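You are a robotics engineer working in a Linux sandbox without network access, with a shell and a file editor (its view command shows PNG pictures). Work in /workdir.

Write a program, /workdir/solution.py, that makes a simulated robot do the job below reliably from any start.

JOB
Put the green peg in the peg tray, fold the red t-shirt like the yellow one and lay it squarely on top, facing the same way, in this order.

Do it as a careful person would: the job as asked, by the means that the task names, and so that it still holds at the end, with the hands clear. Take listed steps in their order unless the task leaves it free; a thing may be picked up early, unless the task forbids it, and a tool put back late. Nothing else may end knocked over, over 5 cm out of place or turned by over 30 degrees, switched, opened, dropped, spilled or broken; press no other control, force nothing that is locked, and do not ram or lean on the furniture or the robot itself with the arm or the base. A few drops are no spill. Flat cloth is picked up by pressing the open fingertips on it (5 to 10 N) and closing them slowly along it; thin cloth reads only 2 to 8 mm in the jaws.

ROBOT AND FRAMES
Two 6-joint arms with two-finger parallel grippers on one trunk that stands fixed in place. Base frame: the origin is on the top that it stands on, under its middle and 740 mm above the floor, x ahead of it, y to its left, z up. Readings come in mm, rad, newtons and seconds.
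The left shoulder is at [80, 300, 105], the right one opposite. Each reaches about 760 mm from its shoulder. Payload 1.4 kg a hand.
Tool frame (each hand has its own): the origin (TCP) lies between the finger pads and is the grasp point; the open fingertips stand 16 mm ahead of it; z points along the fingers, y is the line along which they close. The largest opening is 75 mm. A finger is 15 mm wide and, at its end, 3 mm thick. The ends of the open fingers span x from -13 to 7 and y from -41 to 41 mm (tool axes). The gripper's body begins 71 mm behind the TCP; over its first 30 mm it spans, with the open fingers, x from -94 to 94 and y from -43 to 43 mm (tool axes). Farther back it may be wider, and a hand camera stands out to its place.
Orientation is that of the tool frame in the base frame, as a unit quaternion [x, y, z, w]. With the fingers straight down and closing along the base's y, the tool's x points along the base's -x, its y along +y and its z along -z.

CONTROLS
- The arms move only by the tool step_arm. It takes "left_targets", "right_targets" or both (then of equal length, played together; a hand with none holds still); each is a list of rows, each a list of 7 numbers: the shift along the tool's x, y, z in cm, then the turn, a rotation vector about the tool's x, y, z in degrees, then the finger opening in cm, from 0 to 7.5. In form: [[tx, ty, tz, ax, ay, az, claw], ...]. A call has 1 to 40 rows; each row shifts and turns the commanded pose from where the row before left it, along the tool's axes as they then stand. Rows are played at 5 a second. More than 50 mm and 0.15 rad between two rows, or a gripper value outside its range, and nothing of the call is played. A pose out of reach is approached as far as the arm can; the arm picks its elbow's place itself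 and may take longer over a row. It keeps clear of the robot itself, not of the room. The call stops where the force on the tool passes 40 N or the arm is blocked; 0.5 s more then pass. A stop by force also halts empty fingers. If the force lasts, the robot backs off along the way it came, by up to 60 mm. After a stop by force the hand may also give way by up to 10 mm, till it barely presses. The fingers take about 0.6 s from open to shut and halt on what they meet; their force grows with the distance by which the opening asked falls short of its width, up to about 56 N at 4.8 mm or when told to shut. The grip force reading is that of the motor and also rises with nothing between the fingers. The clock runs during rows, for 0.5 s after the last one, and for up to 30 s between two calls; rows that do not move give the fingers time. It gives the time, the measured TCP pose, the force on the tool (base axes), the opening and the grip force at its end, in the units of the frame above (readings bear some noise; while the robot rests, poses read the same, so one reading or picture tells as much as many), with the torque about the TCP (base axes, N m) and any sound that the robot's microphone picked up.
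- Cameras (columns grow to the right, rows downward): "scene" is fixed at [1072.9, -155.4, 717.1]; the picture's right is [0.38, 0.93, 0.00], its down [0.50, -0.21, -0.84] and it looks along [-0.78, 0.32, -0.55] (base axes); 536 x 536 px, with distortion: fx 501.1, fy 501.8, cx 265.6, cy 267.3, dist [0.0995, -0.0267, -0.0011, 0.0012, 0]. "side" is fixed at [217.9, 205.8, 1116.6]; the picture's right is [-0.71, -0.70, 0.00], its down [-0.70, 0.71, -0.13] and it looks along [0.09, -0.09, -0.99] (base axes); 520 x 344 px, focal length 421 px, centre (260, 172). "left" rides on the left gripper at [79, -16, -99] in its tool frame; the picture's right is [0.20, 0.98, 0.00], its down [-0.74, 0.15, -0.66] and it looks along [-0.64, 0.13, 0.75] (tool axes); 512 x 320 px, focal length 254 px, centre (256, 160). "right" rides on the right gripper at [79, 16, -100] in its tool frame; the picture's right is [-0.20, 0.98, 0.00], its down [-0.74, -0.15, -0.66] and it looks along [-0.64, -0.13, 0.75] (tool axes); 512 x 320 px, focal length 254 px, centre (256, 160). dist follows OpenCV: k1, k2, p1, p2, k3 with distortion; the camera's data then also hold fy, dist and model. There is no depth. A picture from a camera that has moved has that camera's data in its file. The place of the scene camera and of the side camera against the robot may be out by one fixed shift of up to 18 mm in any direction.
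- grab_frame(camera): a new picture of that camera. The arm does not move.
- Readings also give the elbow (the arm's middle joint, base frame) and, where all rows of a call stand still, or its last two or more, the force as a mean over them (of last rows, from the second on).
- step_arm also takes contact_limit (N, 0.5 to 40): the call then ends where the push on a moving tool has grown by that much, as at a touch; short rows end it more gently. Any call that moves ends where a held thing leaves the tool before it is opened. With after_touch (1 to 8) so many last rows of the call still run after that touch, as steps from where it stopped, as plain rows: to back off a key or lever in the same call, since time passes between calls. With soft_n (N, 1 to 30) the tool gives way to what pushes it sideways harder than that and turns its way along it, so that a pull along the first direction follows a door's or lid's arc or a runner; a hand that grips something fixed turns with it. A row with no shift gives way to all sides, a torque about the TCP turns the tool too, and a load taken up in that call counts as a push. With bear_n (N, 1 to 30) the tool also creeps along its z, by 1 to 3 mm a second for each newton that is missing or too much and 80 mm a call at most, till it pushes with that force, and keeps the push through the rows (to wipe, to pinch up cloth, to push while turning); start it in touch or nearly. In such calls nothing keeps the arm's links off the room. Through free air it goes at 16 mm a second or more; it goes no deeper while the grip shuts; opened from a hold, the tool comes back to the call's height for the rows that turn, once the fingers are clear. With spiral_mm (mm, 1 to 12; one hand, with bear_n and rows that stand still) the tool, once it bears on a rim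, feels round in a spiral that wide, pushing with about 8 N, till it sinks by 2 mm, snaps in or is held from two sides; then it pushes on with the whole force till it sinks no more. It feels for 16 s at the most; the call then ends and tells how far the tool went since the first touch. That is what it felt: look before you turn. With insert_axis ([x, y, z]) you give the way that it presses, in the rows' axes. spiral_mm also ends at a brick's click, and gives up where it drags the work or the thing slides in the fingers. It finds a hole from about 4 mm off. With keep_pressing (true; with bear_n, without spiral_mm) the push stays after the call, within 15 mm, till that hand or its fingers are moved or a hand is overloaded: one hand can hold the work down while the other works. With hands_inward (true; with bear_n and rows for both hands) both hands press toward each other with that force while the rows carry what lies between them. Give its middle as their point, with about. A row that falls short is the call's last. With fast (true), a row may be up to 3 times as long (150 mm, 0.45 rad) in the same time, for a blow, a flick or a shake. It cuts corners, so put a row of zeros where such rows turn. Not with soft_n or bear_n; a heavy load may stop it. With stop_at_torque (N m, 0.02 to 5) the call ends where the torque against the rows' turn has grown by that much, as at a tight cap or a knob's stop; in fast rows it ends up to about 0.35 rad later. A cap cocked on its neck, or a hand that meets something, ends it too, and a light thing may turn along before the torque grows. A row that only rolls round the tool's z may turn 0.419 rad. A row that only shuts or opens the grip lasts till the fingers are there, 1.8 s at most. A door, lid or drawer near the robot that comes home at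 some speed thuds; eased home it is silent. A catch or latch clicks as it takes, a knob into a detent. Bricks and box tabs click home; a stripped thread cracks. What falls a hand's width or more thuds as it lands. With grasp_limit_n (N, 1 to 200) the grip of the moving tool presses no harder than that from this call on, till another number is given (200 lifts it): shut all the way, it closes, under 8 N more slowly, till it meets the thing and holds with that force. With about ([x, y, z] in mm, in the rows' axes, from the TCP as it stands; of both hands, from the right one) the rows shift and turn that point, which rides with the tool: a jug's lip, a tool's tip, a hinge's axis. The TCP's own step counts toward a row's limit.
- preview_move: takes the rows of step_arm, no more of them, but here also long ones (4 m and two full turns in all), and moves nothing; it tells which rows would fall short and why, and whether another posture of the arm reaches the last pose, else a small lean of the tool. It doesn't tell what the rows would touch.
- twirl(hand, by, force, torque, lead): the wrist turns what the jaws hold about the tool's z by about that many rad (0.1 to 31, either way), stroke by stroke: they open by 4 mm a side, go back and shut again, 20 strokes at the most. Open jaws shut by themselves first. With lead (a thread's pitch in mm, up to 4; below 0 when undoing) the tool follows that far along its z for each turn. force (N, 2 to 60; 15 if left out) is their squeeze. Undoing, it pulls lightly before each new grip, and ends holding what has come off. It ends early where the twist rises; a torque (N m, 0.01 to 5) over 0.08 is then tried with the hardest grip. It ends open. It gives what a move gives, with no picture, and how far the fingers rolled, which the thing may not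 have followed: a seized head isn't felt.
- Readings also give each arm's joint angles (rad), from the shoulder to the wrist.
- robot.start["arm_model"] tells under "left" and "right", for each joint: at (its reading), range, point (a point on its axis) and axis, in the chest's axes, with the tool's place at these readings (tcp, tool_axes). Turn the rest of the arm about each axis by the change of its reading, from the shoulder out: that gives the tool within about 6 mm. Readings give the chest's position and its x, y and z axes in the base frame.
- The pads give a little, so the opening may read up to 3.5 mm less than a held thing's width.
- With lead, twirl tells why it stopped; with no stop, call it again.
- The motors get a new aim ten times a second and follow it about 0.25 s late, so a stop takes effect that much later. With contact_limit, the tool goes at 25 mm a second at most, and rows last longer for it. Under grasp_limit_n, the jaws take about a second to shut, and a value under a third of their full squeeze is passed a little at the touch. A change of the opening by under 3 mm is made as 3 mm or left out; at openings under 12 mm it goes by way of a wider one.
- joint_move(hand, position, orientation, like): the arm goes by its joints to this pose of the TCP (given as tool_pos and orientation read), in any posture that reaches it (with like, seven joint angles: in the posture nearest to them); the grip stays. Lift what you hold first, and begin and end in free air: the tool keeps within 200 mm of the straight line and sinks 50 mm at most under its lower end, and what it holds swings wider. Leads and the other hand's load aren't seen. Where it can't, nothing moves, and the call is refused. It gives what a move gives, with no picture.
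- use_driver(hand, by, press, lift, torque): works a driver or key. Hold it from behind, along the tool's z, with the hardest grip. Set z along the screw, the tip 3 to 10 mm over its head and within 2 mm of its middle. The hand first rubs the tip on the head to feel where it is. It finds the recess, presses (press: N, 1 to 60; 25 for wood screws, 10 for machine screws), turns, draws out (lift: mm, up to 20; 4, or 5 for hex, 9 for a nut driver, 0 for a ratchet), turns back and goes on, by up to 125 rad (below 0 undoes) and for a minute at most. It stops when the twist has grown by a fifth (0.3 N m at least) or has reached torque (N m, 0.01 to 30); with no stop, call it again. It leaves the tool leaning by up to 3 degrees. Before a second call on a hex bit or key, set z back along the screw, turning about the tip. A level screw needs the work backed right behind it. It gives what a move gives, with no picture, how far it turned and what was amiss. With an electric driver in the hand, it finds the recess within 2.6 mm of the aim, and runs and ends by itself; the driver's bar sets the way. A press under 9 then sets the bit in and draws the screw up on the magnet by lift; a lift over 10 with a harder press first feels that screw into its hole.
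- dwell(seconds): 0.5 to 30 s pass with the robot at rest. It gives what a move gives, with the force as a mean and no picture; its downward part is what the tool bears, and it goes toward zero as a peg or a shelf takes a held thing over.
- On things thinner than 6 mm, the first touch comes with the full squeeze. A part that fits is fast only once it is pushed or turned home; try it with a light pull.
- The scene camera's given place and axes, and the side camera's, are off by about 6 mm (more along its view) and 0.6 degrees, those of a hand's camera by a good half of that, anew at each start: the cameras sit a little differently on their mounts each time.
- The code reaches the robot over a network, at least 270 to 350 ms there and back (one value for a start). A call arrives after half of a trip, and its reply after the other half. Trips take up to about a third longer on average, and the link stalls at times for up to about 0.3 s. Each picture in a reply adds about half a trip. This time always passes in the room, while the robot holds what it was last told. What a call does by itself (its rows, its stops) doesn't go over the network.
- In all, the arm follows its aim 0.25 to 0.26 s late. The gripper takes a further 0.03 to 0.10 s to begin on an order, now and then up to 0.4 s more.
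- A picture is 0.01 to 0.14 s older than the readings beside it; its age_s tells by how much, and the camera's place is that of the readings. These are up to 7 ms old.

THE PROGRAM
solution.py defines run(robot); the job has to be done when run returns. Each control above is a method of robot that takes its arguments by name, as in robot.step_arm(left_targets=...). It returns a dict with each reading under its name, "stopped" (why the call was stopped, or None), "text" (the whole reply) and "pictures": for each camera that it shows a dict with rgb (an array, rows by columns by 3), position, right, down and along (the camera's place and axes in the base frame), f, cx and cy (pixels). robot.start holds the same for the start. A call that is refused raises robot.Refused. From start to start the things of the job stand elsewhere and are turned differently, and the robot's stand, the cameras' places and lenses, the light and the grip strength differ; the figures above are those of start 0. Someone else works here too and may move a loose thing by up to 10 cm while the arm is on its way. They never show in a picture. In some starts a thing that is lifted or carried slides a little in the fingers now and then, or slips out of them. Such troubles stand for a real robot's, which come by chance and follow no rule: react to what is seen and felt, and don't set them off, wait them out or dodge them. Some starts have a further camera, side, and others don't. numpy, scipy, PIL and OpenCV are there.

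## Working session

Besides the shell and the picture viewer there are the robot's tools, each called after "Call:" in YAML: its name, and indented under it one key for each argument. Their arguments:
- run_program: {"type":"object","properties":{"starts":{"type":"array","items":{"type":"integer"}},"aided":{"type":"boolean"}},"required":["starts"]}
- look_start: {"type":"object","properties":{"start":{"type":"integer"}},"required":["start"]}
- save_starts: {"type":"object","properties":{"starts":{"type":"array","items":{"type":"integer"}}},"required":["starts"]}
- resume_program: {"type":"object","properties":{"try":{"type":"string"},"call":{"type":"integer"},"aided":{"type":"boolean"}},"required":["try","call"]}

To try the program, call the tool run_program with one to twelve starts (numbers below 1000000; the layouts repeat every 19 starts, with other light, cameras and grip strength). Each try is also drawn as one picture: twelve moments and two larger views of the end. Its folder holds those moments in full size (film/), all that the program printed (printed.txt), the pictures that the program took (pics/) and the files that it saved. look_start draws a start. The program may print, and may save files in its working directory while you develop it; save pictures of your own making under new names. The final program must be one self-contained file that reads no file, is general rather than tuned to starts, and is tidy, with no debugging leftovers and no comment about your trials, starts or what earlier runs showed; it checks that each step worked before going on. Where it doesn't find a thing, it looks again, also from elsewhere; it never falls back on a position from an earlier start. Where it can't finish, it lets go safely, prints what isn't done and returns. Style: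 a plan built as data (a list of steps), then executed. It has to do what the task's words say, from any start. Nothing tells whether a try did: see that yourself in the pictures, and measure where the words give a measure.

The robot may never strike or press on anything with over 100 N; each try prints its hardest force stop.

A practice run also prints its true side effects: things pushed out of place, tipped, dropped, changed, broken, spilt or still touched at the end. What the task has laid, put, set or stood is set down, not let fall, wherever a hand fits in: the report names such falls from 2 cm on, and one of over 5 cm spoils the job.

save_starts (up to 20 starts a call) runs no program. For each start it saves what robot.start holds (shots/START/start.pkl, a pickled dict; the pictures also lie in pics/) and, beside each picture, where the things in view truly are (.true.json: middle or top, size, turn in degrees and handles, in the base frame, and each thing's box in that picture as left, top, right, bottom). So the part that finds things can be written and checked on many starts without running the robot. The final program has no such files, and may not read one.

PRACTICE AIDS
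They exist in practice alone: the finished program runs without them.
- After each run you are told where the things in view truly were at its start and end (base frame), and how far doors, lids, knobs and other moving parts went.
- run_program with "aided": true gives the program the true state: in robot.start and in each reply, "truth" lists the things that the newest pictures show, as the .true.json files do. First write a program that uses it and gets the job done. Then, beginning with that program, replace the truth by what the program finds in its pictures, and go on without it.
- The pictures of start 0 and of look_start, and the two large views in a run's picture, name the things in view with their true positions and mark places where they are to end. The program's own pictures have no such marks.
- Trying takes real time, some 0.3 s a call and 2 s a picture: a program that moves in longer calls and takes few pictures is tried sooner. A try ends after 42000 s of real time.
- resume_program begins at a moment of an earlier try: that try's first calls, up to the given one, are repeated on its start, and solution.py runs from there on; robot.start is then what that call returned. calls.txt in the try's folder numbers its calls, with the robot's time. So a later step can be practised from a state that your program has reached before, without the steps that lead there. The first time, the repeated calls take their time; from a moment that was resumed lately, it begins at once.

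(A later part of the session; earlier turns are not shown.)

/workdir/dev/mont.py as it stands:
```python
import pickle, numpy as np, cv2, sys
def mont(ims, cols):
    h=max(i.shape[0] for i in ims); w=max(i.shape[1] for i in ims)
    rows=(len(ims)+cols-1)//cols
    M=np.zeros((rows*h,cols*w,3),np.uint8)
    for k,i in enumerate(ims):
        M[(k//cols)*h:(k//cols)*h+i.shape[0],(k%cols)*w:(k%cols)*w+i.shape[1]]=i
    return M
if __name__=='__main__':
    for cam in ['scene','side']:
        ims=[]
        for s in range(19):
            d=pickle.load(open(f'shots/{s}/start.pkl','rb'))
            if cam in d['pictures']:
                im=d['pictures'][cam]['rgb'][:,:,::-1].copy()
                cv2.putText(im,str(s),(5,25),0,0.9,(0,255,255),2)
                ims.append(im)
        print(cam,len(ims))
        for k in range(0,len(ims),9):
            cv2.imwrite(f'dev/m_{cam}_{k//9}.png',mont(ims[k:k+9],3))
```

```bash
cd /workdir; cat src/1_kin.py src/2_arms.py src/dbg.py dev/r23.py
```

```text
"""Put the green peg in its tray, then fold the red t-shirt and lay it on the pile.

Lengths are in mm.  All places are in the table's frame: the base frame turned so that ALONG runs
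along the table's front edge, toward the pile, and INWARD away from that edge.  A hand's place is
that of its fingertips.
"""
import contextlib
import itertools
import math
import re
from collections import namedtuple

import cv2
import numpy as np
from scipy import ndimage
from scipy.spatial.transform import Rotation

# ---------------------------------------------------------------------------------- geometry

ALONG, INWARD, UP = np.eye(3)
FLAT = np.array([1.0, 1.0, 0.0])


def at(x, y, z=0.0):
    return np.array([x, y, z], float)


def length(vector):
    return float(np.linalg.norm(vector))


def unit(vector):
    return vector / max(length(vector), 1e-9)


def toward(angle):
    return at(math.cos(angle), math.sin(angle))


def bearing(vector):
    return math.atan2(vector[1], vector[0])


def left_of(vector):
    return at(-vector[1], vector[0])


def turned(angle):
    return np.column_stack([toward(angle), left_of(toward(angle)), UP])


def wrapped(angle, period=2 * math.pi):
    return (angle + period / 2) % period - period / 2


# -------------------------------------------------------------------------------- kinematics

HANDS = ("left", "right")
MOUNT_ANGLE = math.pi / 4
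TO_TABLE = turned(-MOUNT_ANGLE)
FOOT = {"left": TO_TABLE @ at(60, 300), "right": TO_TABLE @ at(60, -300)}
POLE = unit(TO_TABLE @ at(-0.28, 0, 1))
TIP = at(-3, 0, 16)
SHOULDER_OUT, SHOULDER_UP, UPPER_ARM, FOREARM, FOREARM_BEND = 20.0, 105.0, 264.0, 252.2, 0.2402
WRIST, HAND, CRANK = 74.0, 166.3 + TIP[2], 44.0 + TIP[0]
LOW = np.array([-2.5 - MOUNT_ANGLE, -1.53, 0.30, -1.535, -1.535, -2.059])
HIGH = np.array([2.5 - MOUNT_ANGLE, 2.05, 3.05, 1.535, 1.535, 2.059])
SPARE = np.array([0.1, 0.1, 0.1, 0.1, 0.1, 0.06])
PARKED = {"left": np.array([0.55, -0.55, 1.9, 1.0, 0, 0]), "right": np.array([-1.45, -0.45, 1.8, 1.0, 0, 0])}

# Balls that cover a hand (tool axes) and, after them, the links behind it.
HAND_BALLS = np.array([[79, 0, -99], [30, 0, -120], [-44, 0, -105], [-70, 0, -88], [-20, 0, -45], [-44, 0, -166]]) - TIP
RADII = np.array([24, 18, 50, 40, 28, 45, 40, 48, 40, 42, 45, 55, 45.0])


def chain(hand, joints):
    """Fingertip places, tool axes and covering balls for rows of (pan, shoulder, elbow, pitch, yaw, roll)."""
    pan, lift, bend, pitch, yaw, roll = np.atleast_2d(joints).T[:, :, None]
    out, side = np.cos(pan) * ALONG + np.sin(pan) * INWARD, np.cos(pan) * INWARD - np.sin(pan) * ALONG

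    def ray(angle):
        return np.sin(angle) * out + np.cos(angle) * UP

    shoulder = FOOT[hand] + SHOULDER_UP * UP + SHOULDER_OUT * out
    elbow = shoulder + UPPER_ARM * ray(lift)
    wrist = elbow + FOREARM * ray(lift + bend - FOREARM_BEND)
    link, belly = ray(lift + bend + pitch), ray(lift + bend + pitch + math.pi / 2)
    knuckle = wrist + WRIST * link
    z, flank = np.cos(yaw) * link + np.sin(yaw) * side, np.cos(yaw) * side - np.sin(yaw) * link
    x, y = np.cos(roll) * belly + np.sin(roll) * flank, np.cos(roll) * flank - np.sin(roll) * belly
    tips, axes = knuckle + HAND * z + CRANK * x, np.stack([x, y, z], 2)
    links = [knuckle - 55 * belly, wrist, wrist - 35 * belly, (2 * wrist + elbow) / 3, (wrist + 2 * elbow) / 3,
             elbow, (elbow + shoulder) / 2]
    balls = np.concatenate([tips[:, None] + np.einsum("nij,kj->nki", axes, HAND_BALLS), np.stack(links, 1)], 1)
    return tips, axes, balls


def pose_of(hand, joints):
    tips, axes, _ = chain(hand, joints)
    return tips[0], axes[0]


def reach_with(hand, tip, wrists):
    """Joints that bring the fingertips to tip with each row of (slope, yaw, roll), and the spans they need."""
    slope, yaw, roll = wrists.T
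    ahead = WRIST + HAND * np.cos(yaw) - CRANK * np.sin(roll) * np.sin(yaw)
    aside = HAND * np.sin(yaw) + CRANK * np.sin(roll) * np.cos(yaw)
    offset = (tip - FOOT[hand]) * FLAT
    swing = np.arcsin(np.clip(aside / max(length(offset), 1.0), -0.99, 0.99))
    out = length(offset) * np.cos(swing) - SHOULDER_OUT - ahead * np.sin(slope) - CRANK * np.cos(roll) * np.cos(slope)
    up = tip[2] - SHOULDER_UP - ahead * np.cos(slope) + CRANK * np.cos(roll) * np.sin(slope)
    span = np.hypot(out, up)
    cosine = np.clip((span ** 2 - UPPER_ARM ** 2 - FOREARM ** 2) / (2 * UPPER_ARM * FOREARM), -0.999, 0.9999)
    bend = np.arccos(cosine) + FOREARM_BEND
    lift = np.arctan2(out, up) - np.arctan2(FOREARM * np.sqrt(1 - cosine ** 2), UPPER_ARM + FOREARM * cosine)
    return np.stack([bearing(offset) - swing, lift, bend, slope - lift - bend, yaw, roll], 1), span


def joints_for(hand, tip, axes):
    x, _, z = axes.T
    out = unit((tip - HAND * z - CRANK * x - FOOT[hand]) * FLAT)
    slope = wrapped(math.atan2(z @ out, z[2]) - 2.5) + 2.5
    belly = math.cos(slope) * out - math.sin(slope) * UP
    yaw = math.asin(np.clip(z @ left_of(out), -1, 1))
    roll = math.atan2(x @ np.cross(z, belly), x @ belly)
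    return reach_with(hand, tip, np.array([[slope, yaw, roll]]))[0][0]


# A hand's goal: where its fingertips go, and wishes (line in the tool, its direction, weight) for its attitude.
Goal = namedtuple("Goal", "tip wishes")
CLOSING, FINGERS = np.eye(3)[1:]


def gripping(tip, closing, pointing=-UP):
    """The goal with the fingers pointing that way and both fingertips level on the line of closing."""
    return Goal(tip, [(CLOSING, closing, at(4, 4, 30)), (FINGERS, unit(pointing), 2.0)])


def strain(hand, goal, wrists, boxes):
    """How far each candidate wrist misses the wishes, the joint ranges and the room it needs; and its balls."""
    joints, span = reach_with(hand, goal.tip, wrists)
    _, axes, balls = chain(hand, joints)
    near = balls[:, :9]
    terms = [weight * (axes @ line - direction) for line, direction, weight in goal.wishes]
    terms.append(0.6 * np.maximum(0, span - 498)[:, None])
    terms.append(60 * np.maximum(0, np.maximum(LOW + SPARE - joints, joints - HIGH + SPARE)))
    girth = np.interp(balls[:, :, 2], (130, 190), (78, 62))
    overlaps = [RADII + 5 - balls[:, :, 2], RADII + girth - np.linalg.norm(np.cross(balls, POLE), axis=2)]
    for other, foot in FOOT.items():
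        count, room = (6, 80) if other == hand else (9, 70)
        overlaps.append(RADII[:count] + room - np.linalg.norm((balls[:, :count] - foot) * FLAT, axis=2))
    for box in boxes:
        outside = np.abs((near - box.centre * FLAT) @ turned(box.angle)) - at(*np.divide(box.size, 2), box.centre[2])
        overlaps.append(RADII[:9] + 5 - np.linalg.norm(np.maximum(0, outside), axis=2))
    return np.concatenate(terms + [0.3 * np.maximum(0, overlap) for overlap in overlaps], 1), balls


def solve(goals, start, boxes, idle=None, keep=0.25):
    """The posture near start that best meets the hands' goals, and its remaining strain."""
    first = np.concatenate([[start[hand][1:4].sum(), *start[hand][4:]] for hand in goals])
    count = len(first)
    resting = [chain(hand, joints)[2] for hand, joints in (idle or {}).items()]

    def residuals(wrists):
        terms, bodies = [keep * (wrists - first)], list(resting)
        for index, (hand, goal) in enumerate(goals.items()):
            term, balls = strain(hand, goal, wrists[:, 3 * index:3 * index + 3], boxes)
            terms.append(term)
            bodies.append(balls)
        if len(bodies) == 2:
            gaps = np.linalg.norm(bodies[0][:, :, None] - bodies[1][:, None], axis=3) - RADII[:, None] - RADII
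            terms.append(0.15 * np.maximum(0, 35 - gaps).reshape(len(wrists), -1))
        return np.concatenate(terms, 1)

    wrists, probes = first, np.vstack([np.zeros(count), 1e-5 * np.eye(count)])
    for _ in range(30):
        rows = residuals(wrists + probes)
        slopes = (rows[1:] - rows[0]) / 1e-5
        step = -np.linalg.solve(slopes @ slopes.T + 0.3 * np.eye(count), slopes @ rows[0])
        trials = wrists + np.outer([0, 1, 0.5, 0.25, 0.1, 0.03], step * min(1, 0.5 / (np.abs(step).max() + 1e-9)))
        costs = (residuals(trials) ** 2).sum(1)
        wrists = trials[costs.argmin()]
        if costs.min() > costs[0] - 1e-3:
            break
    posture = {hand: reach_with(hand, goal.tip, wrists[None, 3 * index:3 * index + 3])[0][0]
               for index, (hand, goal) in enumerate(goals.items())}
    return posture, float((residuals(wrists[None])[0, count:] ** 2).sum())


def solve_afresh(hand, goal, boxes):
    """One arm's best joints for a goal, from whichever way round the wrist gets there."""
    slope = 2.9 - max(0.0, goal.tip[2] - 100) / 250
    seeds = reach_with(hand, goal.tip, np.array([[slope, 0, roll] for roll in (-1.4, 0, 1.4)]))[0]
    return min((solve({hand: goal}, {hand: seed}, boxes, keep=0.02) for seed in seeds), key=lambda found: found[1])


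# ------------------------------------------------------------------------------------ motion

FRICTION = np.radians([0.45, 0.8, 0.9, 2.2, 2.0, 1.3])
SAG = np.radians([0, 0.3, -0.2, 0.6, 0, 0])
STIFFNESS = 1000.0 * np.array([80, 80, 80, 10, 10, 10])
FULL_STEP, FULL_TURN, MOST_ROWS, WATCHED_ROWS = 46.0, 0.14, 40, 14
CLEAR_HEIGHT, DEEPEST, HOLDING = 115.0, 46.0, 0.7

# A stretch of motion: postures to pass, the finger opening at its end, and the longest step of a row.
Leg = namedtuple("Leg", "postures opening step rows", defaults=(FULL_STEP, 1))


class Setback(Exception):
    """A step did not go as planned; the scene has to be looked at again."""


class Unseen(Setback):
    """A thing does not show in the pictures; it has to be looked for from other places."""


class Stuck(Setback):
    """Another go at the step would not help."""


def pressing(posture, force):
    """The aim at which the soft joints make the fingertips bear straight down with force."""
    aims = {}
    for hand, joints in posture.items():
        heights = chain(hand, joints + np.vstack([np.zeros(6), 1e-4 * np.eye(6)]))[0][:, 2]
        levers = (heights[1:] - heights[0]) / 1e-4
        aims[hand] = joints - min(force, DEEPEST / (levers ** 2 / STIFFNESS).sum()) * levers / STIFFNESS
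    return aims


def paced(aims, leg):
    """Poses along the joint aims, for each hand, spaced evenly and no farther apart than the leg allows."""
    knots = np.arange(len(aims))
    fine = np.linspace(0, knots[-1], 16 * knots[-1] + 1)

    def between(hand, places):
        joints = np.array([aim[hand] for aim in aims])
        return chain(hand, np.stack([np.interp(places, knots, column) for column in joints.T], 1))[:2]

    effort = np.full(len(fine) - 1, 1e-6)
    for hand in aims[0]:
        tips, axes = between(hand, fine)
        turns = np.arccos(np.clip((np.einsum("nij,nij->n", axes[1:], axes[:-1]) - 1) / 2, -1, 1))
        shifts = np.linalg.norm(np.diff(tips, axis=0), axis=1)
        effort = np.maximum(effort, np.maximum(shifts / leg.step, turns / (FULL_TURN * max(1, leg.step / FULL_STEP))))
    total = np.concatenate([[0], np.cumsum(effort)])
    marks = np.linspace(0, total[-1], max(math.ceil(total[-1]), leg.rows) + 1)[1:]
    return {hand: list(zip(*between(hand, np.interp(marks, total, fine)))) for hand in aims[0]}


def rejoining(pose, step):
    """Two steps that lead from a pose to one of a path."""
    turn = Rotation.from_matrix(pose[1].T @ step[1]).as_rotvec()
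    return [(pose[0] + part * (step[0] - pose[0]), pose[1] @ Rotation.from_rotvec(part * turn).as_matrix(), step[2])
            for part in (1 / 3, 2 / 3)]


class Arms:
    """Plans and plays the arms' moves, aiming each joint ahead by what its friction holds back."""

    def __init__(self, robot):
        self.robot, self.reading, self.boxes, self.astray = robot, robot.start, [], set()
        self.aim = {hand: self.pose(hand) for hand in HANDS}
        self.claw = {hand: min(75.0, self.opening(hand)) for hand in HANDS}
        self.lead = {hand: np.array([FRICTION - SAG, -FRICTION - SAG]) for hand in HANDS}

    def pose(self, hand):
        axes = TO_TABLE @ Rotation.from_quat(self.reading[hand + "_orientation"]).as_matrix()
        return TO_TABLE @ self.reading[hand + "_tool_pos"] + axes @ TIP, axes

    def opening(self, hand):
        return self.reading[hand + "_opening"]

    def posture(self, hands=HANDS):
        return {hand: joints_for(hand, *self.pose(hand)) for hand in hands}

    def through(self, posture, stations, idle=None):
        """The postures that meet each station's goals in turn, from posture on, and their mean strain."""
        if idle is None:
            idle = self.posture([hand for hand in HANDS if hand not in posture])
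        postures, total = [], 0.0
        for goals in stations:
            posture, cost = solve(goals, posture, self.boxes, idle)
            postures.append(posture)
            total += cost
        return postures, total / len(stations)

    def shifted(self, posture, shift):
        """The posture with the fingertips moved by shift (one for all, or one a hand) in the same attitude."""
        goals = {}
        for hand, joints in posture.items():
            tip, axes = pose_of(hand, joints)
            goals[hand] = Goal(tip + (shift[hand] if isinstance(shift, dict) else shift),
                               [(CLOSING, axes[:, 1], at(8, 8, 30)), (FINGERS, axes[:, 2], 4.0)])
        return self.through(posture, [goals])[0][0]

    def raised(self, posture, height=CLEAR_HEIGHT):
        return self.shifted(posture, {hand: UP * max(0.0, height - pose_of(hand, joints)[0][2])
                                      for hand, joints in posture.items()})

    def travel(self, posture, opening):
        """Go to posture from above, over everything on the table."""
        way = [self.raised(self.posture(posture)), self.raised(posture), self.shifted(posture, 12 * UP)]
        self.move([Leg(way[:1], None), Leg(way[1:], opening), Leg([posture], opening, 12)], learn=True)

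    def park(self):
        if any(np.abs(joints - PARKED[hand]).max() > 0.15 for hand, joints in self.posture().items()):
            self.move([Leg([self.raised(self.posture()), PARKED], None)])

    def move(self, legs, learn=False, **options):
        """Play the legs.  With learn, they end in free air: note how far the joints trail their aims there.

        After a call that broke off, that tells where the aim has got to instead.
        """
        hands = list(legs[0].postures[0])
        posture = self.posture(hands)
        aims = [{hand: joints_for(hand, *self.aim[hand]) for hand in hands}]
        lead = {hand: aims[0][hand] - posture[hand] for hand in hands}
        run_up = {hand: np.zeros(6) for hand in hands}
        claw, paths = dict(self.claw), {hand: [] for hand in hands}
        for leg in legs:
            aims = aims[-1:]
            for following in leg.postures:
                for hand in hands:
                    change = following[hand] - posture[hand]
                    run_up[hand] = change + np.where(change * run_up[hand] >= 0, run_up[hand], 0)
                    lead[hand] = np.select([change > 0.002, change < -0.002], self.lead[hand], lead[hand])
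                posture = following
                aims.append({hand: np.clip(posture[hand] + lead[hand], LOW + 0.01, HIGH - 0.01) for hand in hands})
            for hand, poses in paced(aims, leg).items():
                openings = np.linspace(claw[hand], claw[hand] if leg.opening is None else leg.opening, len(poses) + 1)
                paths[hand] += [(*pose, opening) for pose, opening in zip(poses, openings[1:])]
                claw[hand] = openings[-1]
        self.play(paths, fast=any(leg.step > FULL_STEP for leg in legs), **options)
        for hand, joints in self.posture(hands if learn else []).items():
            if hand in self.astray:
                self.aim[hand], self.astray = pose_of(hand, joints + lead[hand]), self.astray - {hand}
                continue
            for known, moved in zip(self.lead[hand], (run_up[hand] > 0.03, run_up[hand] < -0.03)):
                known[moved] += 0.6 * np.clip(aims[-1][hand] - joints - known, -FRICTION, FRICTION)[moved]

    def rows(self, hand, path):
        rows = []
        for tip, axes, opening in path:
            last_tip, last_axes = self.aim[hand]
            shift = last_axes.T @ (tip - axes @ TIP - last_tip) + TIP
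            turn = Rotation.from_matrix(last_axes.T @ axes).as_rotvec(degrees=True)
            rows.append([*(shift / 10).tolist(), *turn.tolist(), float(opening) / 10])
            self.aim[hand], self.claw[hand] = (tip, axes), opening
        return rows

    def play(self, paths, most=MOST_ROWS, **options):
        """Play each hand's poses in calls of at most so many rows; a thing that only shifts in the fingers does not end them."""
        while any(paths.values()):
            count = max(map(len, paths.values()))
            done = math.ceil(count / math.ceil(count / most))
            rows = {hand + "_targets": self.rows(hand, path[:done]) for hand, path in paths.items()}
            try:
                self.reading = self.robot.step_arm(**rows, **options)
            except self.robot.Refused as refusal:
                self.reading = dict(self.robot.dwell(seconds=0.5), stopped=str(refusal))
            stopped = self.reading["stopped"]
            if stopped or "out of reach" in self.reading["text"]:
                self.aim.update({hand: self.pose(hand) for hand in paths})
                shifted = re.search(r"row (\d+).*left the tool", stopped or "")
                if not shifted or min(map(self.opening, paths)) < HOLDING:
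                    self.astray |= set(paths)
                    raise Setback(stopped or "a pose was out of reach")
                done = int(shifted[1]) - 1
            paths = {hand: path[done:] for hand, path in paths.items()}
            if stopped:
                paths = {hand: rejoining(self.aim[hand], path[0]) + path for hand, path in paths.items()}


# ======================= development only =======================
import builtins, time, traceback, pickle
np.set_printoptions(precision=1, suppress=True, linewidth=200)
def log(*a):
    with open('log.txt', 'a') as f: builtins.print(*a, file=f)
PEGS=[(252,-82),(206,-194),(263,-172),(315,-24),(235,-58),(181,-95),(191,-144),(225,153),(117,15),(317,-69),(196,-209),(171,18),(165,81),(273,-64),(156,-32),(247,-120),(233,-151),(59,-107),(191,6)]
DBG = dict(tag='', t0=time.time(), truth={}, n=0)
def layout(robot):
    if 'truth' not in robot.start: return 0
    p = [t for t in robot.start['truth'] if t['name'] == 'green peg'][0]['centre']
    return int(np.argmin([math.hypot(p[0] - a, p[1] - b) for a, b in PEGS]))
def wrap(cls, name, after=None, before=None):
    inner = getattr(cls, name)
    def outer(self, *a, **k):
        if before: before(self, *a, **k)
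        r = None
        try:
            r = inner(self, *a, **k); return r
        finally:
            if after: after(self, r, *a, **k)
    setattr(cls, name, outer)
def after_play(s, r, paths, **k):
    r = s.reading; DBG['n'] += 1
    extra = [l[:200] for l in r['text'].split('\n') if l and not l.startswith(('left_', 'right_', 'chest', 'clock', 'left joints', 'right joints'))]
    log(f"[{r['clock']:.1f}s real {time.time()-DBG['t0']:.0f}] {DBG['tag']} rows {len(next(iter(paths.values())))}", (r['stopped'] or '')[:150], extra or '')
def after_move(s, r, legs, **k):
    for h, q in legs[-1].postures[-1].items():
        p, R = s.pose(h); p1, R1 = pose_of(h, q)
        log('    ', h, 'at', p, 'err', p - p1, 'jerr', np.degrees(joints_for(h, p, R) - q), 'tilt', round(math.degrees(math.acos(min(1, -R[2, 2])))), 'open', s.opening(h), 'F', np.array(s.reading[h + '_wrist_force']))
wrap(Arms, 'play', after_play); wrap(Arms, 'move', after_move)
def tt(p): return (TO_TABLE @ p).round().astype(int).tolist()
def grab(self, camera):
    shift = self.offset * (camera == self.fixed[0])
    r = self.robot.grab_frame(camera=camera); DBG['n'] += 1
    for t in r.get('truth', []):
        if 'centre' in t: DBG['truth'][t['name']] = t
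    t = DBG['truth'].get('red t-shirt')
    if t and camera == self.fixed[0]:
        log('   truth', [tt(p) for p in t['own_corners']], 'neck', tt(t['neck']), 'open', t['lies_open'], 'top', t['top_z'])
    with open('snaps.txt', 'a') as f: builtins.print(repr((DBG['tag'], (camera,), DBG['truth'])), file=f)
    with open('states.pkl', 'ab') as f: pickle.dump((DBG['tag'], camera, DBG['n'], {k: v for k, v in self.arms.reading.items() if k != 'pictures'}, shift, self.whites, self.edge), f)
    view = View(camera, r['pictures'][camera], self.arms, self.whites[camera], shift); self.whites[camera] = view.white
    return view
Bench.grab = grab
wrap(Bench, 'miss', lambda s, r, hand, view, point, *a: log('   miss', hand, point, '->', r))
wrap(Bench, 'find_box', lambda s, r, c, *a: log('   box', c, r))
wrap(Bench, 'find_again', lambda s, r, v, c, box, *a: log('   again', c, r and (r.centre - box.centre, round(math.degrees(r.angle - box.angle)))))
wrap(Bench, 'look', lambda s, r, *a: s.grab('side') if s.fixed[0] == 'scene' else s.grab('scene') if DBG['tag'] in DBG.get('scene', ()) else None)
wrap(Bench, 'blindness', lambda s, r, c: log('   blind', c, round(r, 3)))
wrap(Bench, 'pinch', lambda s, r, *a: log('   pinched', [s.arms.opening(h) for h in s.pinches], 'deeper', [round(length(d)) for d in s.deeper.values()]), lambda s, *a: log('   pinch', {h: (p.point, round(math.degrees(bearing(p.closing)))) for h, p in s.pinches.items()}, 'misses', s.misses))
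wrap(Job, 'find_pile', lambda s, r: s.pile and log('   pile', s.pile.centre, round(math.degrees(s.pile.angle)), 'true', [(tt(DBG['truth'][n]['centre']), DBG['truth'][n]['yaw'] + 45) for n in ('folded yellow t-shirt', 'folded blue t-shirt') if n in DBG['truth']]))
wrap(View, 'collar', lambda s, r, near, *a: log('   collar', near, '->', r))
wrap(Job, 'lie', lambda s, r: r and log('   lie', round(r.length), round(math.degrees(bearing(r.up))), r.neck))
wrap(Job, 'misses_at_pile', lambda s, r, *a: log('   there', r))
def before_release(s, *a):
    if DBG['tag'] == 'lay_on_pile':
        F = turned(s.pile.angle - math.pi / 2)
        log('   RELEASE', {h: ((s.arms.pose(h)[0] - s.misses[h] - s.pile.centre * FLAT) @ F).round().tolist() for h in HANDS}, [s.arms.opening(h) for h in HANDS])
wrap(Bench, 'release', None, before_release)
def logged(step):
    def guard(f, what):
        def inner(job):
            DBG['tag'] = step.act.__name__
            if what == 'act': log('==', DBG['tag'], 'call', DBG['n'])
            try: r = f(job)
            except Setback as e: log('   SETBACK', what, e); raise
            except Exception: log('   SETBACK', traceback.format_exc()); raise
            if what == 'done': log('   done?', DBG['tag'], r)
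            return r
        return inner
    return guard(step.act, 'act'), guard(step.done, 'done')
_new = {step.act: logged(step) for step in PLAN}
PLAN = [Step(s.words, *_new[s.act], s.needs and _new[s.needs][0]) for s in PLAN]
DBG['tag'] = 'put_peg'
def after_through(s, r, posture, stations, idle=None):
    if idle is not None: return
    for q, st in zip(r[0], stations):
        for h in q:
            e = length(pose_of(h, q[h])[0] - st[h].tip)
            if e > 2: log('   SHORT', DBG['tag'], h, st[h].tip, round(e))
    ws = [(q['left'], st['left'].wishes[3]) for q, st in zip(r[0], stations) if 'left' in st and len(st['left'].wishes) > 3]
    if ws: log('   hinge off/tilt', [(round(math.degrees(math.acos(min(1, pose_of('left', q)[1] @ w[0] @ w[1])))), round(math.degrees(math.acos(-pose_of('left', q)[1][2, 2])))) for q, w in ws])
def after_stance(s, r, pinches, *a):
    for h, q in r[0].items():
        R = pose_of(h, q)[1]; tilt = math.degrees(math.acos(min(1, -R[2, 2]))); off = math.degrees(math.acos(min(1, R[:, 1] @ r[1][h].closing))); slant = math.degrees(math.asin(R[2, 1]))
        if tilt > 30 or off > 10 or abs(slant) > 2: log('   STANCE', DBG['tag'], h, pinches[h].point, 'tilt', round(tilt), 'off', round(off), 'slant', round(slant, 1))
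wrap(Arms, 'through', after_through); wrap(Bench, 'stance', after_stance)
def run(robot):
    n = layout(robot); job = Job(robot)
    VAR['stretch'] = {821.0: 22, 1072.5: 22, 947.5: 22, 636.7: 12, 906.2: 12, 1011.9: 12, 1004.7: 22, 1000.3: 2, 792.3: 12, 1027.4: 22, 893.8: 2, 860.7: 12}.get(round(float(robot.start['pictures']['scene']['position'][0]), 1), 14)
    class Proxy:
        Refused = robot.Refused
        def __getattr__(s, k): return getattr(robot, k)
        def step_arm(s, **k):
            r = robot.step_arm(**k); tag = DBG['tag']
            if job.taken is not None and tag in ('fold_in_half', 'lay_on_pile') and hasattr(robot, 'twirl'):
                job.arms.reading = r; DBG['tag'] = 'hang_' + tag[:3]
                for cam in ('scene', 'side'): job.grab(cam)
                DBG['tag'] = tag
                log('   HANG', [(job.arms.pose(h)[0], job.arms.opening(h)) for h in HANDS])
            return r
    job.arms.robot = Proxy()
    DBG['scene']=('lay_on_pile','return_pile')
    def slabs(s, r, *a):
        T = {t['name']: t for t in robot.grab_frame(camera='side')['truth'] if 'centre' in t}
        with open('snaps.txt', 'a') as f: builtins.print(repr(('slab', ('side',), {})), file=f)
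        with open('states.pkl', 'ab') as f: pickle.dump(('slab', 'side', DBG['n'], {k: v for k, v in s.arms.reading.items() if k != 'pictures'}, s.offset, s.whites, s.edge), f)
        DBG['n'] += 1; DBG['truth'].update(T)
        log('   SLAB', [(n[7:-8], tt(T[n]['centre']), T[n]['yaw'] + 45) for n in ('folded yellow t-shirt', 'folded blue t-shirt') if n in T])
    if 'truth' in robot.start and hasattr(robot, 'twirl'):
        wrap(Job, 'draw_pile', slabs); wrap(Job, 'push_pile', slabs)
        wrap(Bench, 'touch', None, lambda s, posture, *a: log('   touch', {h: pose_of(h, q)[0] for h, q in posture.items()}))
    log('VARIANT',n,VAR,job.fixed); execute(job)
```

```bash
cd /workdir; grep -n "== lay_on_pile" runs/024_start195/log.txt; awk '/== lay_on_pile/{f=1} f' runs/024_start195/log.txt | cut -c1-260 | head -120; ls runs/024_start195/ runs/024_start195/film; cat dev/hang.py dev/seq.py dev/last.py dev/rep.py
```

```text
167:== lay_on_pile call 61
== lay_on_pile call 61
   collar [ 297. -225.    8.] -> (array([ 301., -221.,    8.]), 0.4113624691963196)
   hinge off/tilt [(6, 22), (29, 45), (28, 58), (37, 38), (52, 32), (40, 20), (17, 7), (17, 9)]
   hinge off/tilt [(15, 28), (38, 45), (1, 49), (2, 28), (9, 24), (6, 22), (8, 20), (7, 20)]
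   hinge off/tilt [(3, 26), (37, 19), (3, 36), (51, 44), (20, 48), (4, 49), (4, 40), (7, 30), (12, 26), (6, 22), (6, 23), (12, 19), (7, 21), (8, 20), (7, 20), (7, 20)]
   touch {'right': array([ 461. , -255.3,   42. ]), 'left': array([ 456.8, -114.4,   42. ])}
[154.8s real 2147] lay_on_pile rows 26  
     right at [ 459.2 -249.6  114.6] err [-1.8  5.8 27.6] jerr [ 0.1 -2.7  0.1  0.4  1.3 -0.1] tilt 46 open 0.0 F [-0.4  1.1  2.5]
     left at [ 456.4 -114.1   87.2] err [-0.4  0.3  0.2] jerr [ 0.1 -0.2  0.2 -0.1 -0.1 -0.1] tilt 21 open 0.0 F [-0.4  0.9  2.4]
[158.8s real 2167] lay_on_pile rows 16  
     right at [ 457.  -260.7   34.3] err [22.2 -4.3 36.3] jerr [-0.2 -1.7 -1.3 -3.5 -0.4 -0.7] tilt 42 open 0.0 F [-1.6 -1.   5.1]
     left at [ 458.7 -106.4   35.3] err [ 8.8 -2.9  5.7] jerr [ 0.1 -0.5 -0.6 -0.7  1.4  0.6] tilt 18 open 0.0 F [-0.3 -0.3  3.1]
[166.1s real 2195] lay_on_pile rows 26  
     left at [473.7 308.8 239.8] err [-3.7  2.4  6.9] jerr [ 0.3 -0.7 -0.8  0.4  0.7  0.5] tilt 46 open 0.0 F [0.9 1.1 3.4]
     right at [-138.9 -535.1  250.7] err [-3.5  1.9  5.1] jerr [ 0.1 -0.5 -0.7  0.7 -1.  -0.8] tilt 46 open 0.0 F [ 1.9 -0.2  3.3]
   there {'left': array([-8. ,  0. , -3.7]), 'right': array([ -4. , -12. ,  -4.7])}
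[174.3s real 2208] lay_on_pile rows 33  
     right at [  97.1 -306.6   46.6] err [ 1.1 -0.6  0.6] jerr [-0.4  0.5 -0.5  0.3  0.6 -0.2] tilt 30 open 51.0 F [ 0.3 -0.6  1.6]
     left at [ 249.3 -242.2   70.6] err [-3.7 -1.9  2.6] jerr [-0.6 -0.7  0.5 -0.9  0.1 -0.1] tilt 24 open 48.5 F [ 0.  -1.5  2.7]
   miss right [ 100. -302.    4.] -> [-5.2  4.   0. ]
   miss left [ 233. -302.    4.] -> [ 3.2 22.7  0. ]
   collar [ 304.2 -198.3    8. ] -> (array([ 296.2, -196.3,    8. ]), 0.6140785217285156)
   pinch {'right': (array([ 100., -302.,    4.]), 90), 'left': (array([ 233., -302.,    4.]), -90)} misses {'left': array([ 3.2, 24.7,  0. ]), 'right': array([-5.2,  5. ,  0. ])}
[177.2s real 2215] lay_on_pile rows 4  
     right at [  95.7 -300.    36.5] err [ 0.9 -3.   2.5] jerr [-0.2 -0.2 -0.3  0.2 -0.5  0.1] tilt 30 open 51.0 F [3.1 1.1 1.6]
     left at [ 238.2 -271.5   29.7] err [ 2.   5.8 -4.3] jerr [ 0.3  0.4  0.3  0.8  0.1 -0.3] tilt 28 open 48.5 F [-7.   5.6 -2.3]
[178.4s real 2220] lay_on_pile rows 2  
     right at [  92.2 -295.1   21.2] err [-2.5  1.8 -2.8] jerr [ 0.   0.2  0.4  0.1  0.4 -0.1] tilt 29 open 51.0 F [ 0.5 -1.1  2.3]
     left at [ 237.1 -277.8   23.5] err [ 0.9 -0.5 -0.5] jerr [ 0.1 -0.   0.2 -0.3 -0.1  0.1] tilt 28 open 48.5 F [ 6.8 -3.7  1.1]
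[181.7s real 2309] lay_on_pile rows 11  
     right at [ 101.3 -299.9    3.3] err [25.7 -5.8 17. ] jerr [ 0.4 -0.8 -1.9 -3.  -0.4 -0.3] tilt 30 open 5.1 F [-2.  -0.7 13.3]
     left at [ 240.6 -271.3    7.1] err [ 1.1  0.1 23.6] jerr [ 0.2 -2.2 -1.5  2.6 -0.3 -1. ] tilt 25 open 3.8 F [ 4.5 -2.3  8.8]
[184.4s real 2386] lay_on_pile rows 8  
     right at [  91.4 -297.3   21.2] err [-3.3 -0.3 -0.8] jerr [-0.6  0.  -0.1  0.8  0.5  0.2] tilt 29 open 49.8 F [ 0.6  0.8 -2.6]
     left at [ 235.7 -273.7   23.6] err [-0.5  3.6  1.6] jerr [ 0.  -0.2  0.   0.9 -0.1  0.3] tilt 28 open 50.2 F [-1.5  0.4 -2.2]
[185.6s real 2417] lay_on_pile rows 2  
     right at [  92.2 -295.1   32.6] err [-2.6  1.9 -1.4] jerr [-0.2 -0.   0.2  0.5  0.7 -0.1] tilt 31 open 49.8 F [-1.1  1.4 -3.5]
     left at [ 223.1 -274.1   32.3] err [ 1.9  3.2 -1.7] jerr [ 0.3  0.4 -0.3  0.9 -0.2  0.2] tilt 28 open 50.2 F [ 0.   0.8 -2.6]
[186.9s real 2423] lay_on_pile rows 2  
     right at [  92.8 -297.2   21.9] err [-2.  -0.2 -2.1] jerr [ 0.   0.3  0.1  0.3 -0.1 -0.3] tilt 31 open 49.8 F [-0.1  0.2  2.4]
     left at [ 225.9 -276.3   23.3] err [ 4.7  0.9 -0.7] jerr [ 0.2  0.1 -0.2  0.2  1.  -0.8] tilt 27 open 50.2 F [ 6.1 -4.   0.9]
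[190.1s real 2524] lay_on_pile rows 11  
     right at [  96.9 -297.     3.8] err [23.1 -3.4 19.4] jerr [ 0.  -2.  -1.1 -3.   0.7  0.4] tilt 35 open 6.1 F [1.7 0.9 7.9]
     left at [ 224.6 -273.2    7.1] err [-0.2 -1.9 23.7] jerr [ 0.  -2.1 -1.7  2.3 -0.2 -1.1] tilt 24 open 5.8 F [ 5.  -3.1  9.3]
   pinched [6.1, 5.8] deeper [0, 15]
   hinge off/tilt [(3, 26), (3, 25), (8, 31)]
   truth [[293, -225, 24], [301, -218, 224], [236, -250, 126], [252, -119, 1]] neck [330, -192, 219] open 0.13 top 287.0
   HANG [(array([ 259.9, -195.9,  262.5]), 4.8), (array([ 133.7, -231.1,  259.2]), 5.3)]
[192.8s real 2660] lay_on_pile rows 9  
     right at [ 133.7 -231.1  259.2] err [ 6.4  1.8 -1.2] jerr [ 0.4  0.2  0.5 -1.6 -0.4  0.4] tilt 29 open 5.3 F [-0.9 -2.5 -3.5]
     left at [ 259.9 -195.9  262.5] err [2.6 7.6 2.1] jerr [-0.1 -0.8 -0.   1.2  1.3 -0.5] tilt 30 open 4.8 F [ 1.2 -1.7  3.8]
   hinge off/tilt [(32, 45), (6, 46), (2, 49)]
   truth [[401, -162, 120], [406, -158, 314], [385, -233, 226], [320, -173, 80]] neck [385, -117, 300] open 0.11 top 385.0
   HANG [(array([ 373.2, -176.2,  356.1]), 4.6), (array([ 292.2, -272.9,  350. ]), 5.0)]
   truth [[526, -122, 126], [519, -115, 327], [544, -201, 245], [474, -158, 82]] neck [479, -88, 315] open 0.12 top 387.0
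   HANG [(array([ 498.4, -153.4,  361.3]), 4.6), (array([ 505.9, -284.2,  362.6]), 4.6)]
[200.9s real 2938] lay_on_pile rows 19  
     right at [ 505.9 -284.2  362.6] err [-1.8  5.5 -4.7] jerr [ 0.  -0.3  0.6  0.6  1.5  0.7] tilt 82 open 4.6 F [-5.9 -3.9 -3.1]
     left at [ 498.4 -153.4  361.3] err [-1.5 -1.7 -7. ] jerr [-0.4  0.5  0.5  0.4  0.3 -0.3] tilt 48 open 4.6 F [-0.9  0.4 -1.3]
   hinge off/tilt [(4, 40), (8, 29), (10, 25), (14, 24), (12, 25)]
   truth [[409, -134, 59], [274, -110, 159], [318, -198, 83], [414, -146, 50]] neck [250, -78, 148] open 0.21 top 228.0
   HANG [(array([ 253.7, -135.2,  206.9]), 4.5), (array([ 251.3, -268.7,  211.5]), 4.0)]
[205.3s real 3105] lay_on_pile rows 12  
     right at [ 251.3 -268.7  211.5] err [-1.8  3.5 -1.7] jerr [-0.1  0.6 -0.4  1.1  1.4 -0.2] tilt 33 open 4.0 F [3.7 4.  2.9]
     left at [ 253.7 -135.2  206.9] err [ 0.4 -1.2  0.6] jerr [-0.4  0.1 -0.2 -0.1  0.7  0.1] tilt 25 open 4.5 F [ 4.3 -1.8  3. ]
   hinge off/tilt [(5, 24), (6, 23), (6, 23), (7, 21), (7, 20)]
   truth [[418, -139, 46], [441, -120, 55], [360, -200, 60], [414, -144, 42]] neck [431, -87, 44] open 0.25 top 97.0
   HANG [(array([ 475.2, -155. ,   61.6]), 4.5), (array([ 480.2, -282.7,   64.2]), 4.2)]
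[209.9s real 3289] lay_on_pile rows 12  
     right at [ 480.2 -282.7   64.2] err [-0.6  7.7  2.9] jerr [ 0.6  0.  -0.8  0.9  0.2  0.5] tilt 43 open 4.2 F [-6.2 -3.7 -0.1]
     left at [ 475.2 -155.    61.6] err [ 2.2 -2.6 -0.7] jerr [-0.3  0.6 -0.6 -0.1  0.6  0.3] tilt 20 open 4.5 F [-4.7 -0.4 -0.9]
   RELEASE {'left': [71.0, 28.0, 65.0], 'right': [64.0, -87.0, 69.0]} [4.5, 4.2]
   hinge off/tilt [(7, 20)]
   hinge off/tilt [(7, 20)]
   hinge off/tilt [(7, 20), (7, 20)]
[213.4s real 3378] lay_on_pile rows 7  
     right at [ 514.4 -345.9  138. ] err [ -1.6  -7.  -23.3] jerr [-0.6  1.7  0.2  0.5  0.1  0.4] tilt 57 open 31.8 F [ 3.9  2.5 -0.6]
     left at [ 505.7 -102.6  166.9] err [ 0.4 -0.6  4.5] jerr [-0.  -0.8  0.2 -0.6  0.1 -0.5] tilt 21 open 31.7 F [-2.2 -0.8 -2.6]
[218.8s real 3464] lay_on_pile rows 23  
     left at [474.4 308.3 238.5] err [-3.   1.9  5.5] jerr [ 0.  -0.7 -0.5  0.2  1.  -0.3] tilt 46 open 31.7 F [1.9 0.1 2.8]
     right at [-138.7 -535.2  248.1] err [-3.3  1.8  2.4] jerr [-0.  -0.5 -0.2  0.3 -0.7 -1. ] tilt 46 open 31.8 F [ 2.2 -0.6  2.4]
   truth [[400, -316, -725], [357, -329, -738], [482, -494, -739], [490, -422, -729]] neck [394, -337, -725] open 0.24 top -657.0
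   SETBACK done the red t-shirt is not in view
[222.2s real 3474] lay_on_pile rows 4  
     left at [470.9 308.4 241. ] err [-3.5  0.1  2.5] jerr [ 0.  -0.7 -0.1  0.4  0.7 -0.5] tilt 47 open 40.3 F [2.3 0.1 1.2]
     right at [-139.7 -535.6  250.6] err [-1.  -0.4  2.5] jerr [-0.1 -0.5  0.2 -0.5 -0.5  1.2] tilt 46 open 39.8 F [ 1.3 -0.8  2.9]
[226.1s real 3482] lay_on_pile rows 15  
     left at [475.9  16.  219.2] err [-1.5 -1.2 -0.8] jerr [ 0.2  0.8 -0.7  0.9 -1.2  1.6] tilt 18 open 0.0 F [0.3 1.6 2.2]
[229.5s real 3490] lay_on_pile rows 10  
     left at [303.6 -98.8 220.2] err [ 3.1 -2.5  0.2] jerr [-0.2  0.2 -0.1 -0.5  1.4 -0.8] tilt 20 open 0.0 F [0.5 1.1 2.3]
[232.9s real 3498] lay_on_pile rows 10  
     left at [141.  -75.  220.6] err [-1.2  0.8  0.6] jerr [-0.1  0.6 -0.8  0.7 -0.3  0.2] tilt 19 open 0.0 F [1.3 0.4 0.9]
[238.3s real 3510] lay_on_pile rows 20  
     left at [471.5 311.3 239.1] err [-5.9  4.9  6.1] jerr [-0.1 -0.5 -0.9  0.7  2.9 -2. ] tilt 46 open 0.0 F [1.7 1.3 3.5]
     right at [-132.8 -536.4  241.3] err [ 2.6  0.7 -4.3] jerr [ 0.3  0.6 -0.   0.5  0.3  0.1] tilt 44 open 39.8 F [-2.3  0.  -3.3]
   truth [[400, -316, -725], [357, -329, -738], [482, -494, -739], [490, -422, -729]] neck [394, -337, -725] open 0.24 top -657.0
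   SETBACK done the red t-shirt is not in view
[241.9s real 3521] lay_on_pile rows 4  
     left at [470.4 309.4 242.4] err [-1.1 -1.8  3.3] jerr [-0.1 -0.9  0.1 -0.1 -0.3  0.2] tilt 47 open 40.0 F [ 1.9  0.  -0.3]
     right at [-131.3 -535.5  241. ] err [ 1.5  0.9 -0.3] jerr [ 0.2 -0.1  0.1  0.1  0.2 -0.2] tilt 44 open 39.8 F [ 1.  -0.7  1.1]
[245.8s real 3532] lay_on_pile rows 15  
     left at [476.7  15.4 219.8] err [-0.7 -1.9 -0.2] jerr [-0.2  0.6 -0.6  0.5 -0.5  1. ] tilt 19 open 0.0 F [0.5 1.  1.5]
[249.2s real 3543] lay_on_pile rows 10  
     left at [303.4 -99.1 219.1] err [ 3.  -2.7 -0.9] jerr [-0.3  0.7 -0.4 -0.2  1.5 -1. ] tilt 19 open 0.0 F [0.5 0.6 1.9]
[252.7s real 3553] lay_on_pile rows 10  
     left at [140.2 -76.6 219.6] err [-2.  -0.8 -0.4] jerr [-0.2  0.5 -0.3  0.1 -0.2  0.2] tilt 19 open 0.0 F [ 0.7 -1.   2.1]
[258.1s real 3569] lay_on_pile rows 20  
     left at [472.2 312.3 238.5] err [-5.2  5.9  5.5] jerr [ 0.3 -0.4 -0.7  0.4  2.4 -1.5] tilt 46 open 0.0 F [1.7 0.4 3.1]
     right at [-139.8 -539.4  248.7] err [-4.4 -2.4  3.1] jerr [-0.3 -0.2 -0.1 -0.6 -1.   0.1] tilt 46 open 39.8 F [ 0.3  0.2 -1.1]
   truth [[400, -316, -725], [357, -329, -738], [482, -494, -739], [490, -422, -729]] neck [394, -337, -725] open 0.24 top -657.0
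   SETBACK done the red t-shirt is not in view
[261.6s real 3582] lay_on_pile rows 4  
     left at [471.5 311.5 242.3] err [-0.7 -0.8  3.9] jerr [ 0.1 -0.9  0.1 -0.3 -0.3  0.1] tilt 47 open 40.2 F [ 0.9 -0.1  1.5]
     right at [-140.2 -540.7  249.8] err [-0.5 -1.3  1.1] jerr [-0.1  0.5 -0.6  0.3 -0.   0.1] tilt 46 open 39.8 F [ 1.9 -0.9  1.3]
[265.5s real 3591] lay_on_pile rows 15  
     left at [479.3  13.2 219.6] err [ 1.9 -4.  -0.4] jerr [-0.1  1.  -0.8  0.1 -0.8  1.2] tilt 19 open 0.0 F [0.6 0.6 1.7]
[269.0s real 3600] lay_on_pile rows 10  
     left at [302.3 -95.7 217.8] err [ 1.9  0.6 -2.2] jerr [-0.4  0.1  0.3 -0.1  1.4 -0.8] tilt 19 open 0.0 F [-0.7  1.   1.9]
[272.5s real 3610] lay_on_pile rows 10  
     left at [140.8 -74.5 217.1] err [-1.4  1.3 -2.9] jerr [-0.2  0.5  0.1  0.3 -0.3  0.1] tilt 18 open 0.0 F [0.8 0.9 1.6]
runs/024_start195/:
calls.txt
film
film.png
log.txt
pics
printed.txt
snaps.txt
solution.py
states.pkl

runs/024_start195/film:
00_0s.png
01_40s.png
02_79s.png
03_113s.png
04_159s.png
05_206s.png
06_260s.png
07_299s.png
08_338s.png
09_357s.png
10_377s.png
11_397s.png
"""python3 dev/hang.py RUN starts tag [cam]: crops of the raw pictures around the hands"""
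import sys; sys.path.insert(0,'/workdir/dev')
from rep import *
run,ss,tag=sys.argv[1:4]; cam=(sys.argv[4:] or ['scene'])[0]; rows=[]; W=300
for s in ss.split(','):
    ims=[]
    for x in states(run,s):
        if x['tag']==tag and x['cam']==cam:
            v=view(x); a=S.Arms(R(x['reading'])); c=S.at(370,-200,140) if 'lay' in tag else S.at(270,-200,110)
            p=v.pixels(c[None])[0]; w=int(520*v.picture['f']/S.length(c-v.position))
            im=cv2.resize(cv2.getRectSubPix(v.picture['rgb'][:,:,::-1].copy(),(w,w),tuple(map(float,p))),(W,W),interpolation=cv2.INTER_CUBIC)
            im=np.uint8(np.clip(im*(180/np.percentile(im,85)),0,255)); cv2.putText(im,s,(5,15),0,0.5,(0,255,255),1); ims.append(im)
    rows.append(ims)
n=max(map(len,rows)); cv2.imwrite('/workdir/dev/o.png',np.vstack([np.hstack(r+[np.zeros((W,W,3),np.uint8)]*(n-len(r))) for r in rows]))
"""python3 dev/seq.py RUN start tag[,tag] [kw]: all pictures of these tags as maps, in order"""
import sys; sys.path.insert(0,'/workdir/dev')
from rep import *
run,s,tags=sys.argv[1:4]; kw=dict(res=1.3,u0=20,u1=420,v0=-420,v1=0,cols=5,z=5); kw.update((a.split('=')[0],float(a.split('=')[1])) for a in sys.argv[4:] if '=' in a); cams=[a for a in sys.argv[4:] if '=' not in a] or ['side','left','right']
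ims=[]
for s in s.split(','):
  for x in states(run,s):
    if x['tag'] in tags.split(',') and x['cam'] in cams:
        v=view(x); Vv,Uu=np.meshgrid(np.arange(kw['v1'],kw['v0'],-kw['res']),np.arange(kw['u0'],kw['u1'],kw['res']),indexing='ij')
        im=cv2.remap(v.picture['rgb'][:,:,::-1].copy(),v.pixels(np.dstack([Uu,Vv,0*Uu+kw['z']])),None,cv2.INTER_CUBIC)
        im=np.uint8(np.clip(im*(190/max(60,np.percentile(im,90))),0,255))
        px=lambda p:(int((p[0]-kw['u0'])/kw['res']),int((kw['v1']-p[1])/kw['res']))
        t=x['truth'].get('red t-shirt')
        if t and x['cam'] in ('side','scene'):
            for k,p in enumerate(t['own_corners']+[t['neck']]): cv2.putText(im,'0123n'[k],tuple(np.add(px(S.TO_TABLE@p),(-4,4)).tolist()),0,0.4,(0,255,0),1)
        if x['cam'] in S.HANDS: cv2.circle(im,px(S.Arms(R(x['reading'])).pose(x['cam'])[0]),2,(255,255,0),-1)
        cv2.putText(im,f"{s} {x['tag'][:6]} {x['cam']} {x['n']}",(5,15),0,0.5,(0,255,255),1); ims.append(im)
cv2.imwrite('/workdir/dev/o.png',mont(ims,int(kw['cols'])))
"""python3 dev/last.py RUN tag,tag starts [kw]: last side map of each tag, one row a start"""
import sys,glob,cv2,numpy as np
sys.path.insert(0,'/workdir/dev')
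from show import *
run,tags=sys.argv[1:3]; rest=sys.argv[3:]; only=[a for a in rest if a.isdigit()]; kw=dict(res=2.0,u0=-40,u1=580,v0=-420,v1=80); kw.update((a.split('=')[0],float(a.split('=')[1])) for a in rest if '=' in a); cols=int(kw.pop('cols',0)); ims=[]; tags=tags.split(',')
for d in sorted(glob.glob(f'/workdir/runs/{run}_start*'),key=lambda d:int(d.split('start')[1].split('_')[0])):
    s=d.split('start')[1]
    if only and s not in only: continue
    sn=snaps(d)
    for tag in tags:
        hit=[x for x in sn if x[0]==tag and 'side' in x[1]]
        if hit:
            im,px=uvmap(load(hit[-1][1]['side']),**kw); t=hit[-1][2].get('red t-shirt')
            if t:
                for k,p in enumerate(t['own_corners']+[t['neck']]): cv2.putText(im,'0123n'[k],tuple(np.add(px(p@U,p@V),(-4,4)).tolist()),0,0.4,(0,255,0),1)
            cv2.putText(im,s+' '+tag,(5,15),0,0.5,(0,255,255),1); ims.append(im)
        elif len(tags)>1 and ims: ims.append(np.zeros_like(ims[-1]))
cv2.imwrite('/workdir/dev/o.png',mont(ims,cols or (len(tags) if len(tags)>2 else 4)))
"""rebuild the Views of a run: states(run,start) -> [(tag,cam,n,reading,picture,shift,whites,edge,truth)]"""
import sys,pickle,glob,numpy as np,cv2,math
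sys.path.insert(0,'/workdir/dev')
from vt import S,R,paint
from show import snaps,load
from mont import mont
def states(run,s):
    d=f'/workdir/runs/{run}_start{s}'; out=[]; f=open(d+'/states.pkl','rb')
    for tag,got,truth in snaps(d):
        try: t,cam,n,reading,shift,whites,edge=pickle.load(f)[:7]
        except EOFError: break
        out.append(dict(tag=t,cam=cam,n=n,reading=reading,pic=load(got[cam]),shift=shift,whites=whites,edge=edge,truth=truth,file=got[cam]))
    return out
def view(x,own=False): return S.View(x['cam'],x['pic'],S.Arms(R(x['reading'])),x['whites'][x['cam']],x['shift'])
```

View /workdir/runs/024_start195/film.png

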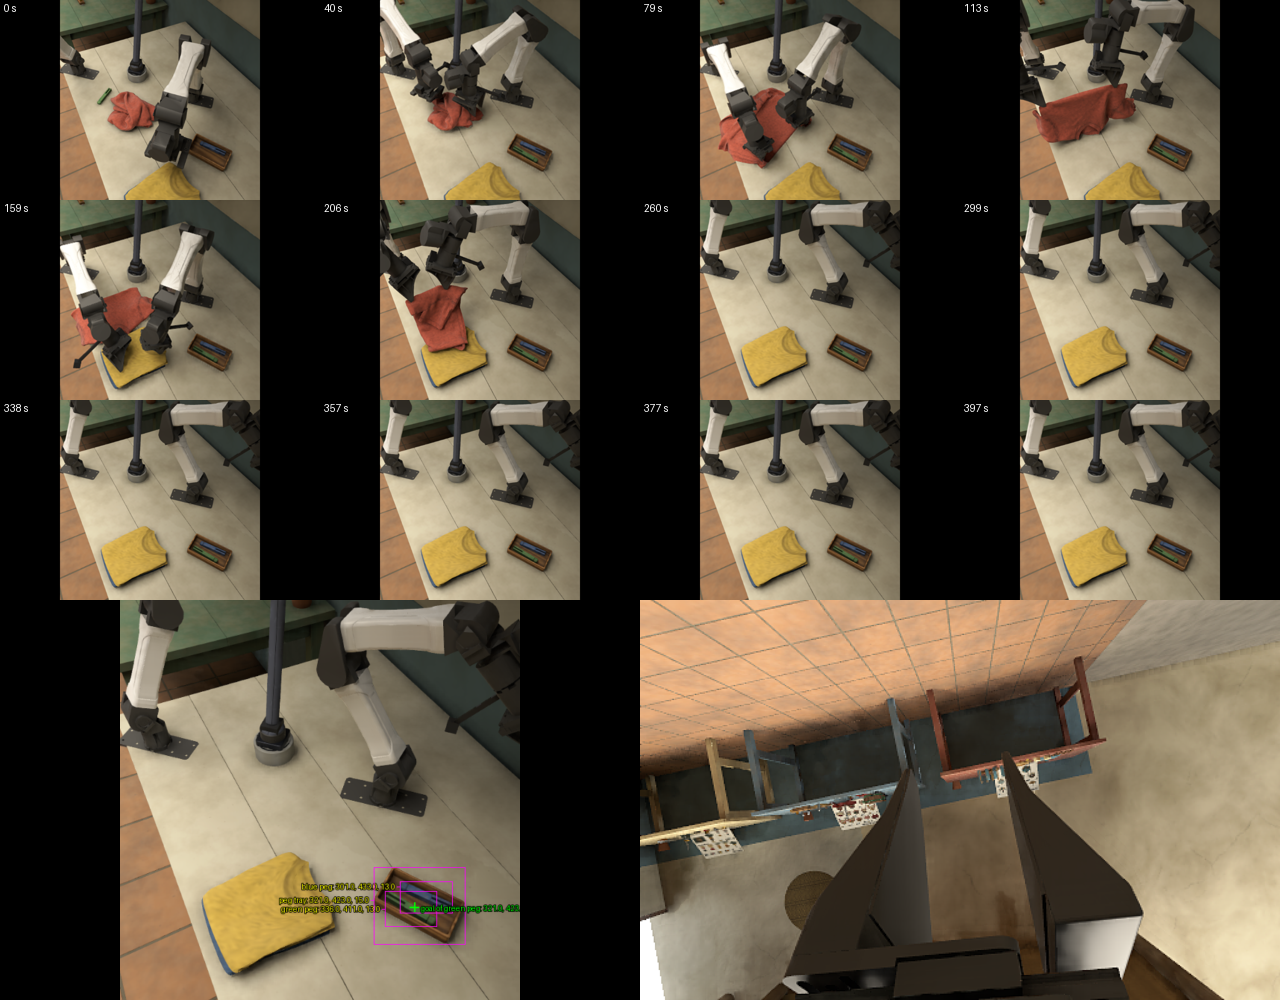

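```bash
cd /workdir; python3 dev/hang.py 024 195,119,176,103,125 hang_lay scene; sed -n 85,110p runs/024_start195/calls.txt | cut -c1-250
```

```text
85 196.8 s step_arm
86 197.1 s grab_frame
87 197.7 s grab_frame
88 200.9 s step_arm
89 201.2 s grab_frame
90 201.8 s grab_frame
91 205.3 s step_arm
92 205.7 s grab_frame
93 206.2 s grab_frame
94 209.9 s step_arm
95 210.3 s grab_frame
96 210.9 s grab_frame
97 213.4 s step_arm
98 218.8 s step_arm
99 219.2 s grab_frame
100 219.8 s grab_frame
101 222.2 s step_arm
102 226.1 s step_arm
103 226.4 s grab_frame
104 229.5 s step_arm
105 229.8 s grab_frame
106 232.9 s step_arm
107 233.3 s grab_frame
108 238.3 s step_arm
109 238.7 s grab_frame
110 239.3 s grab_frame
```

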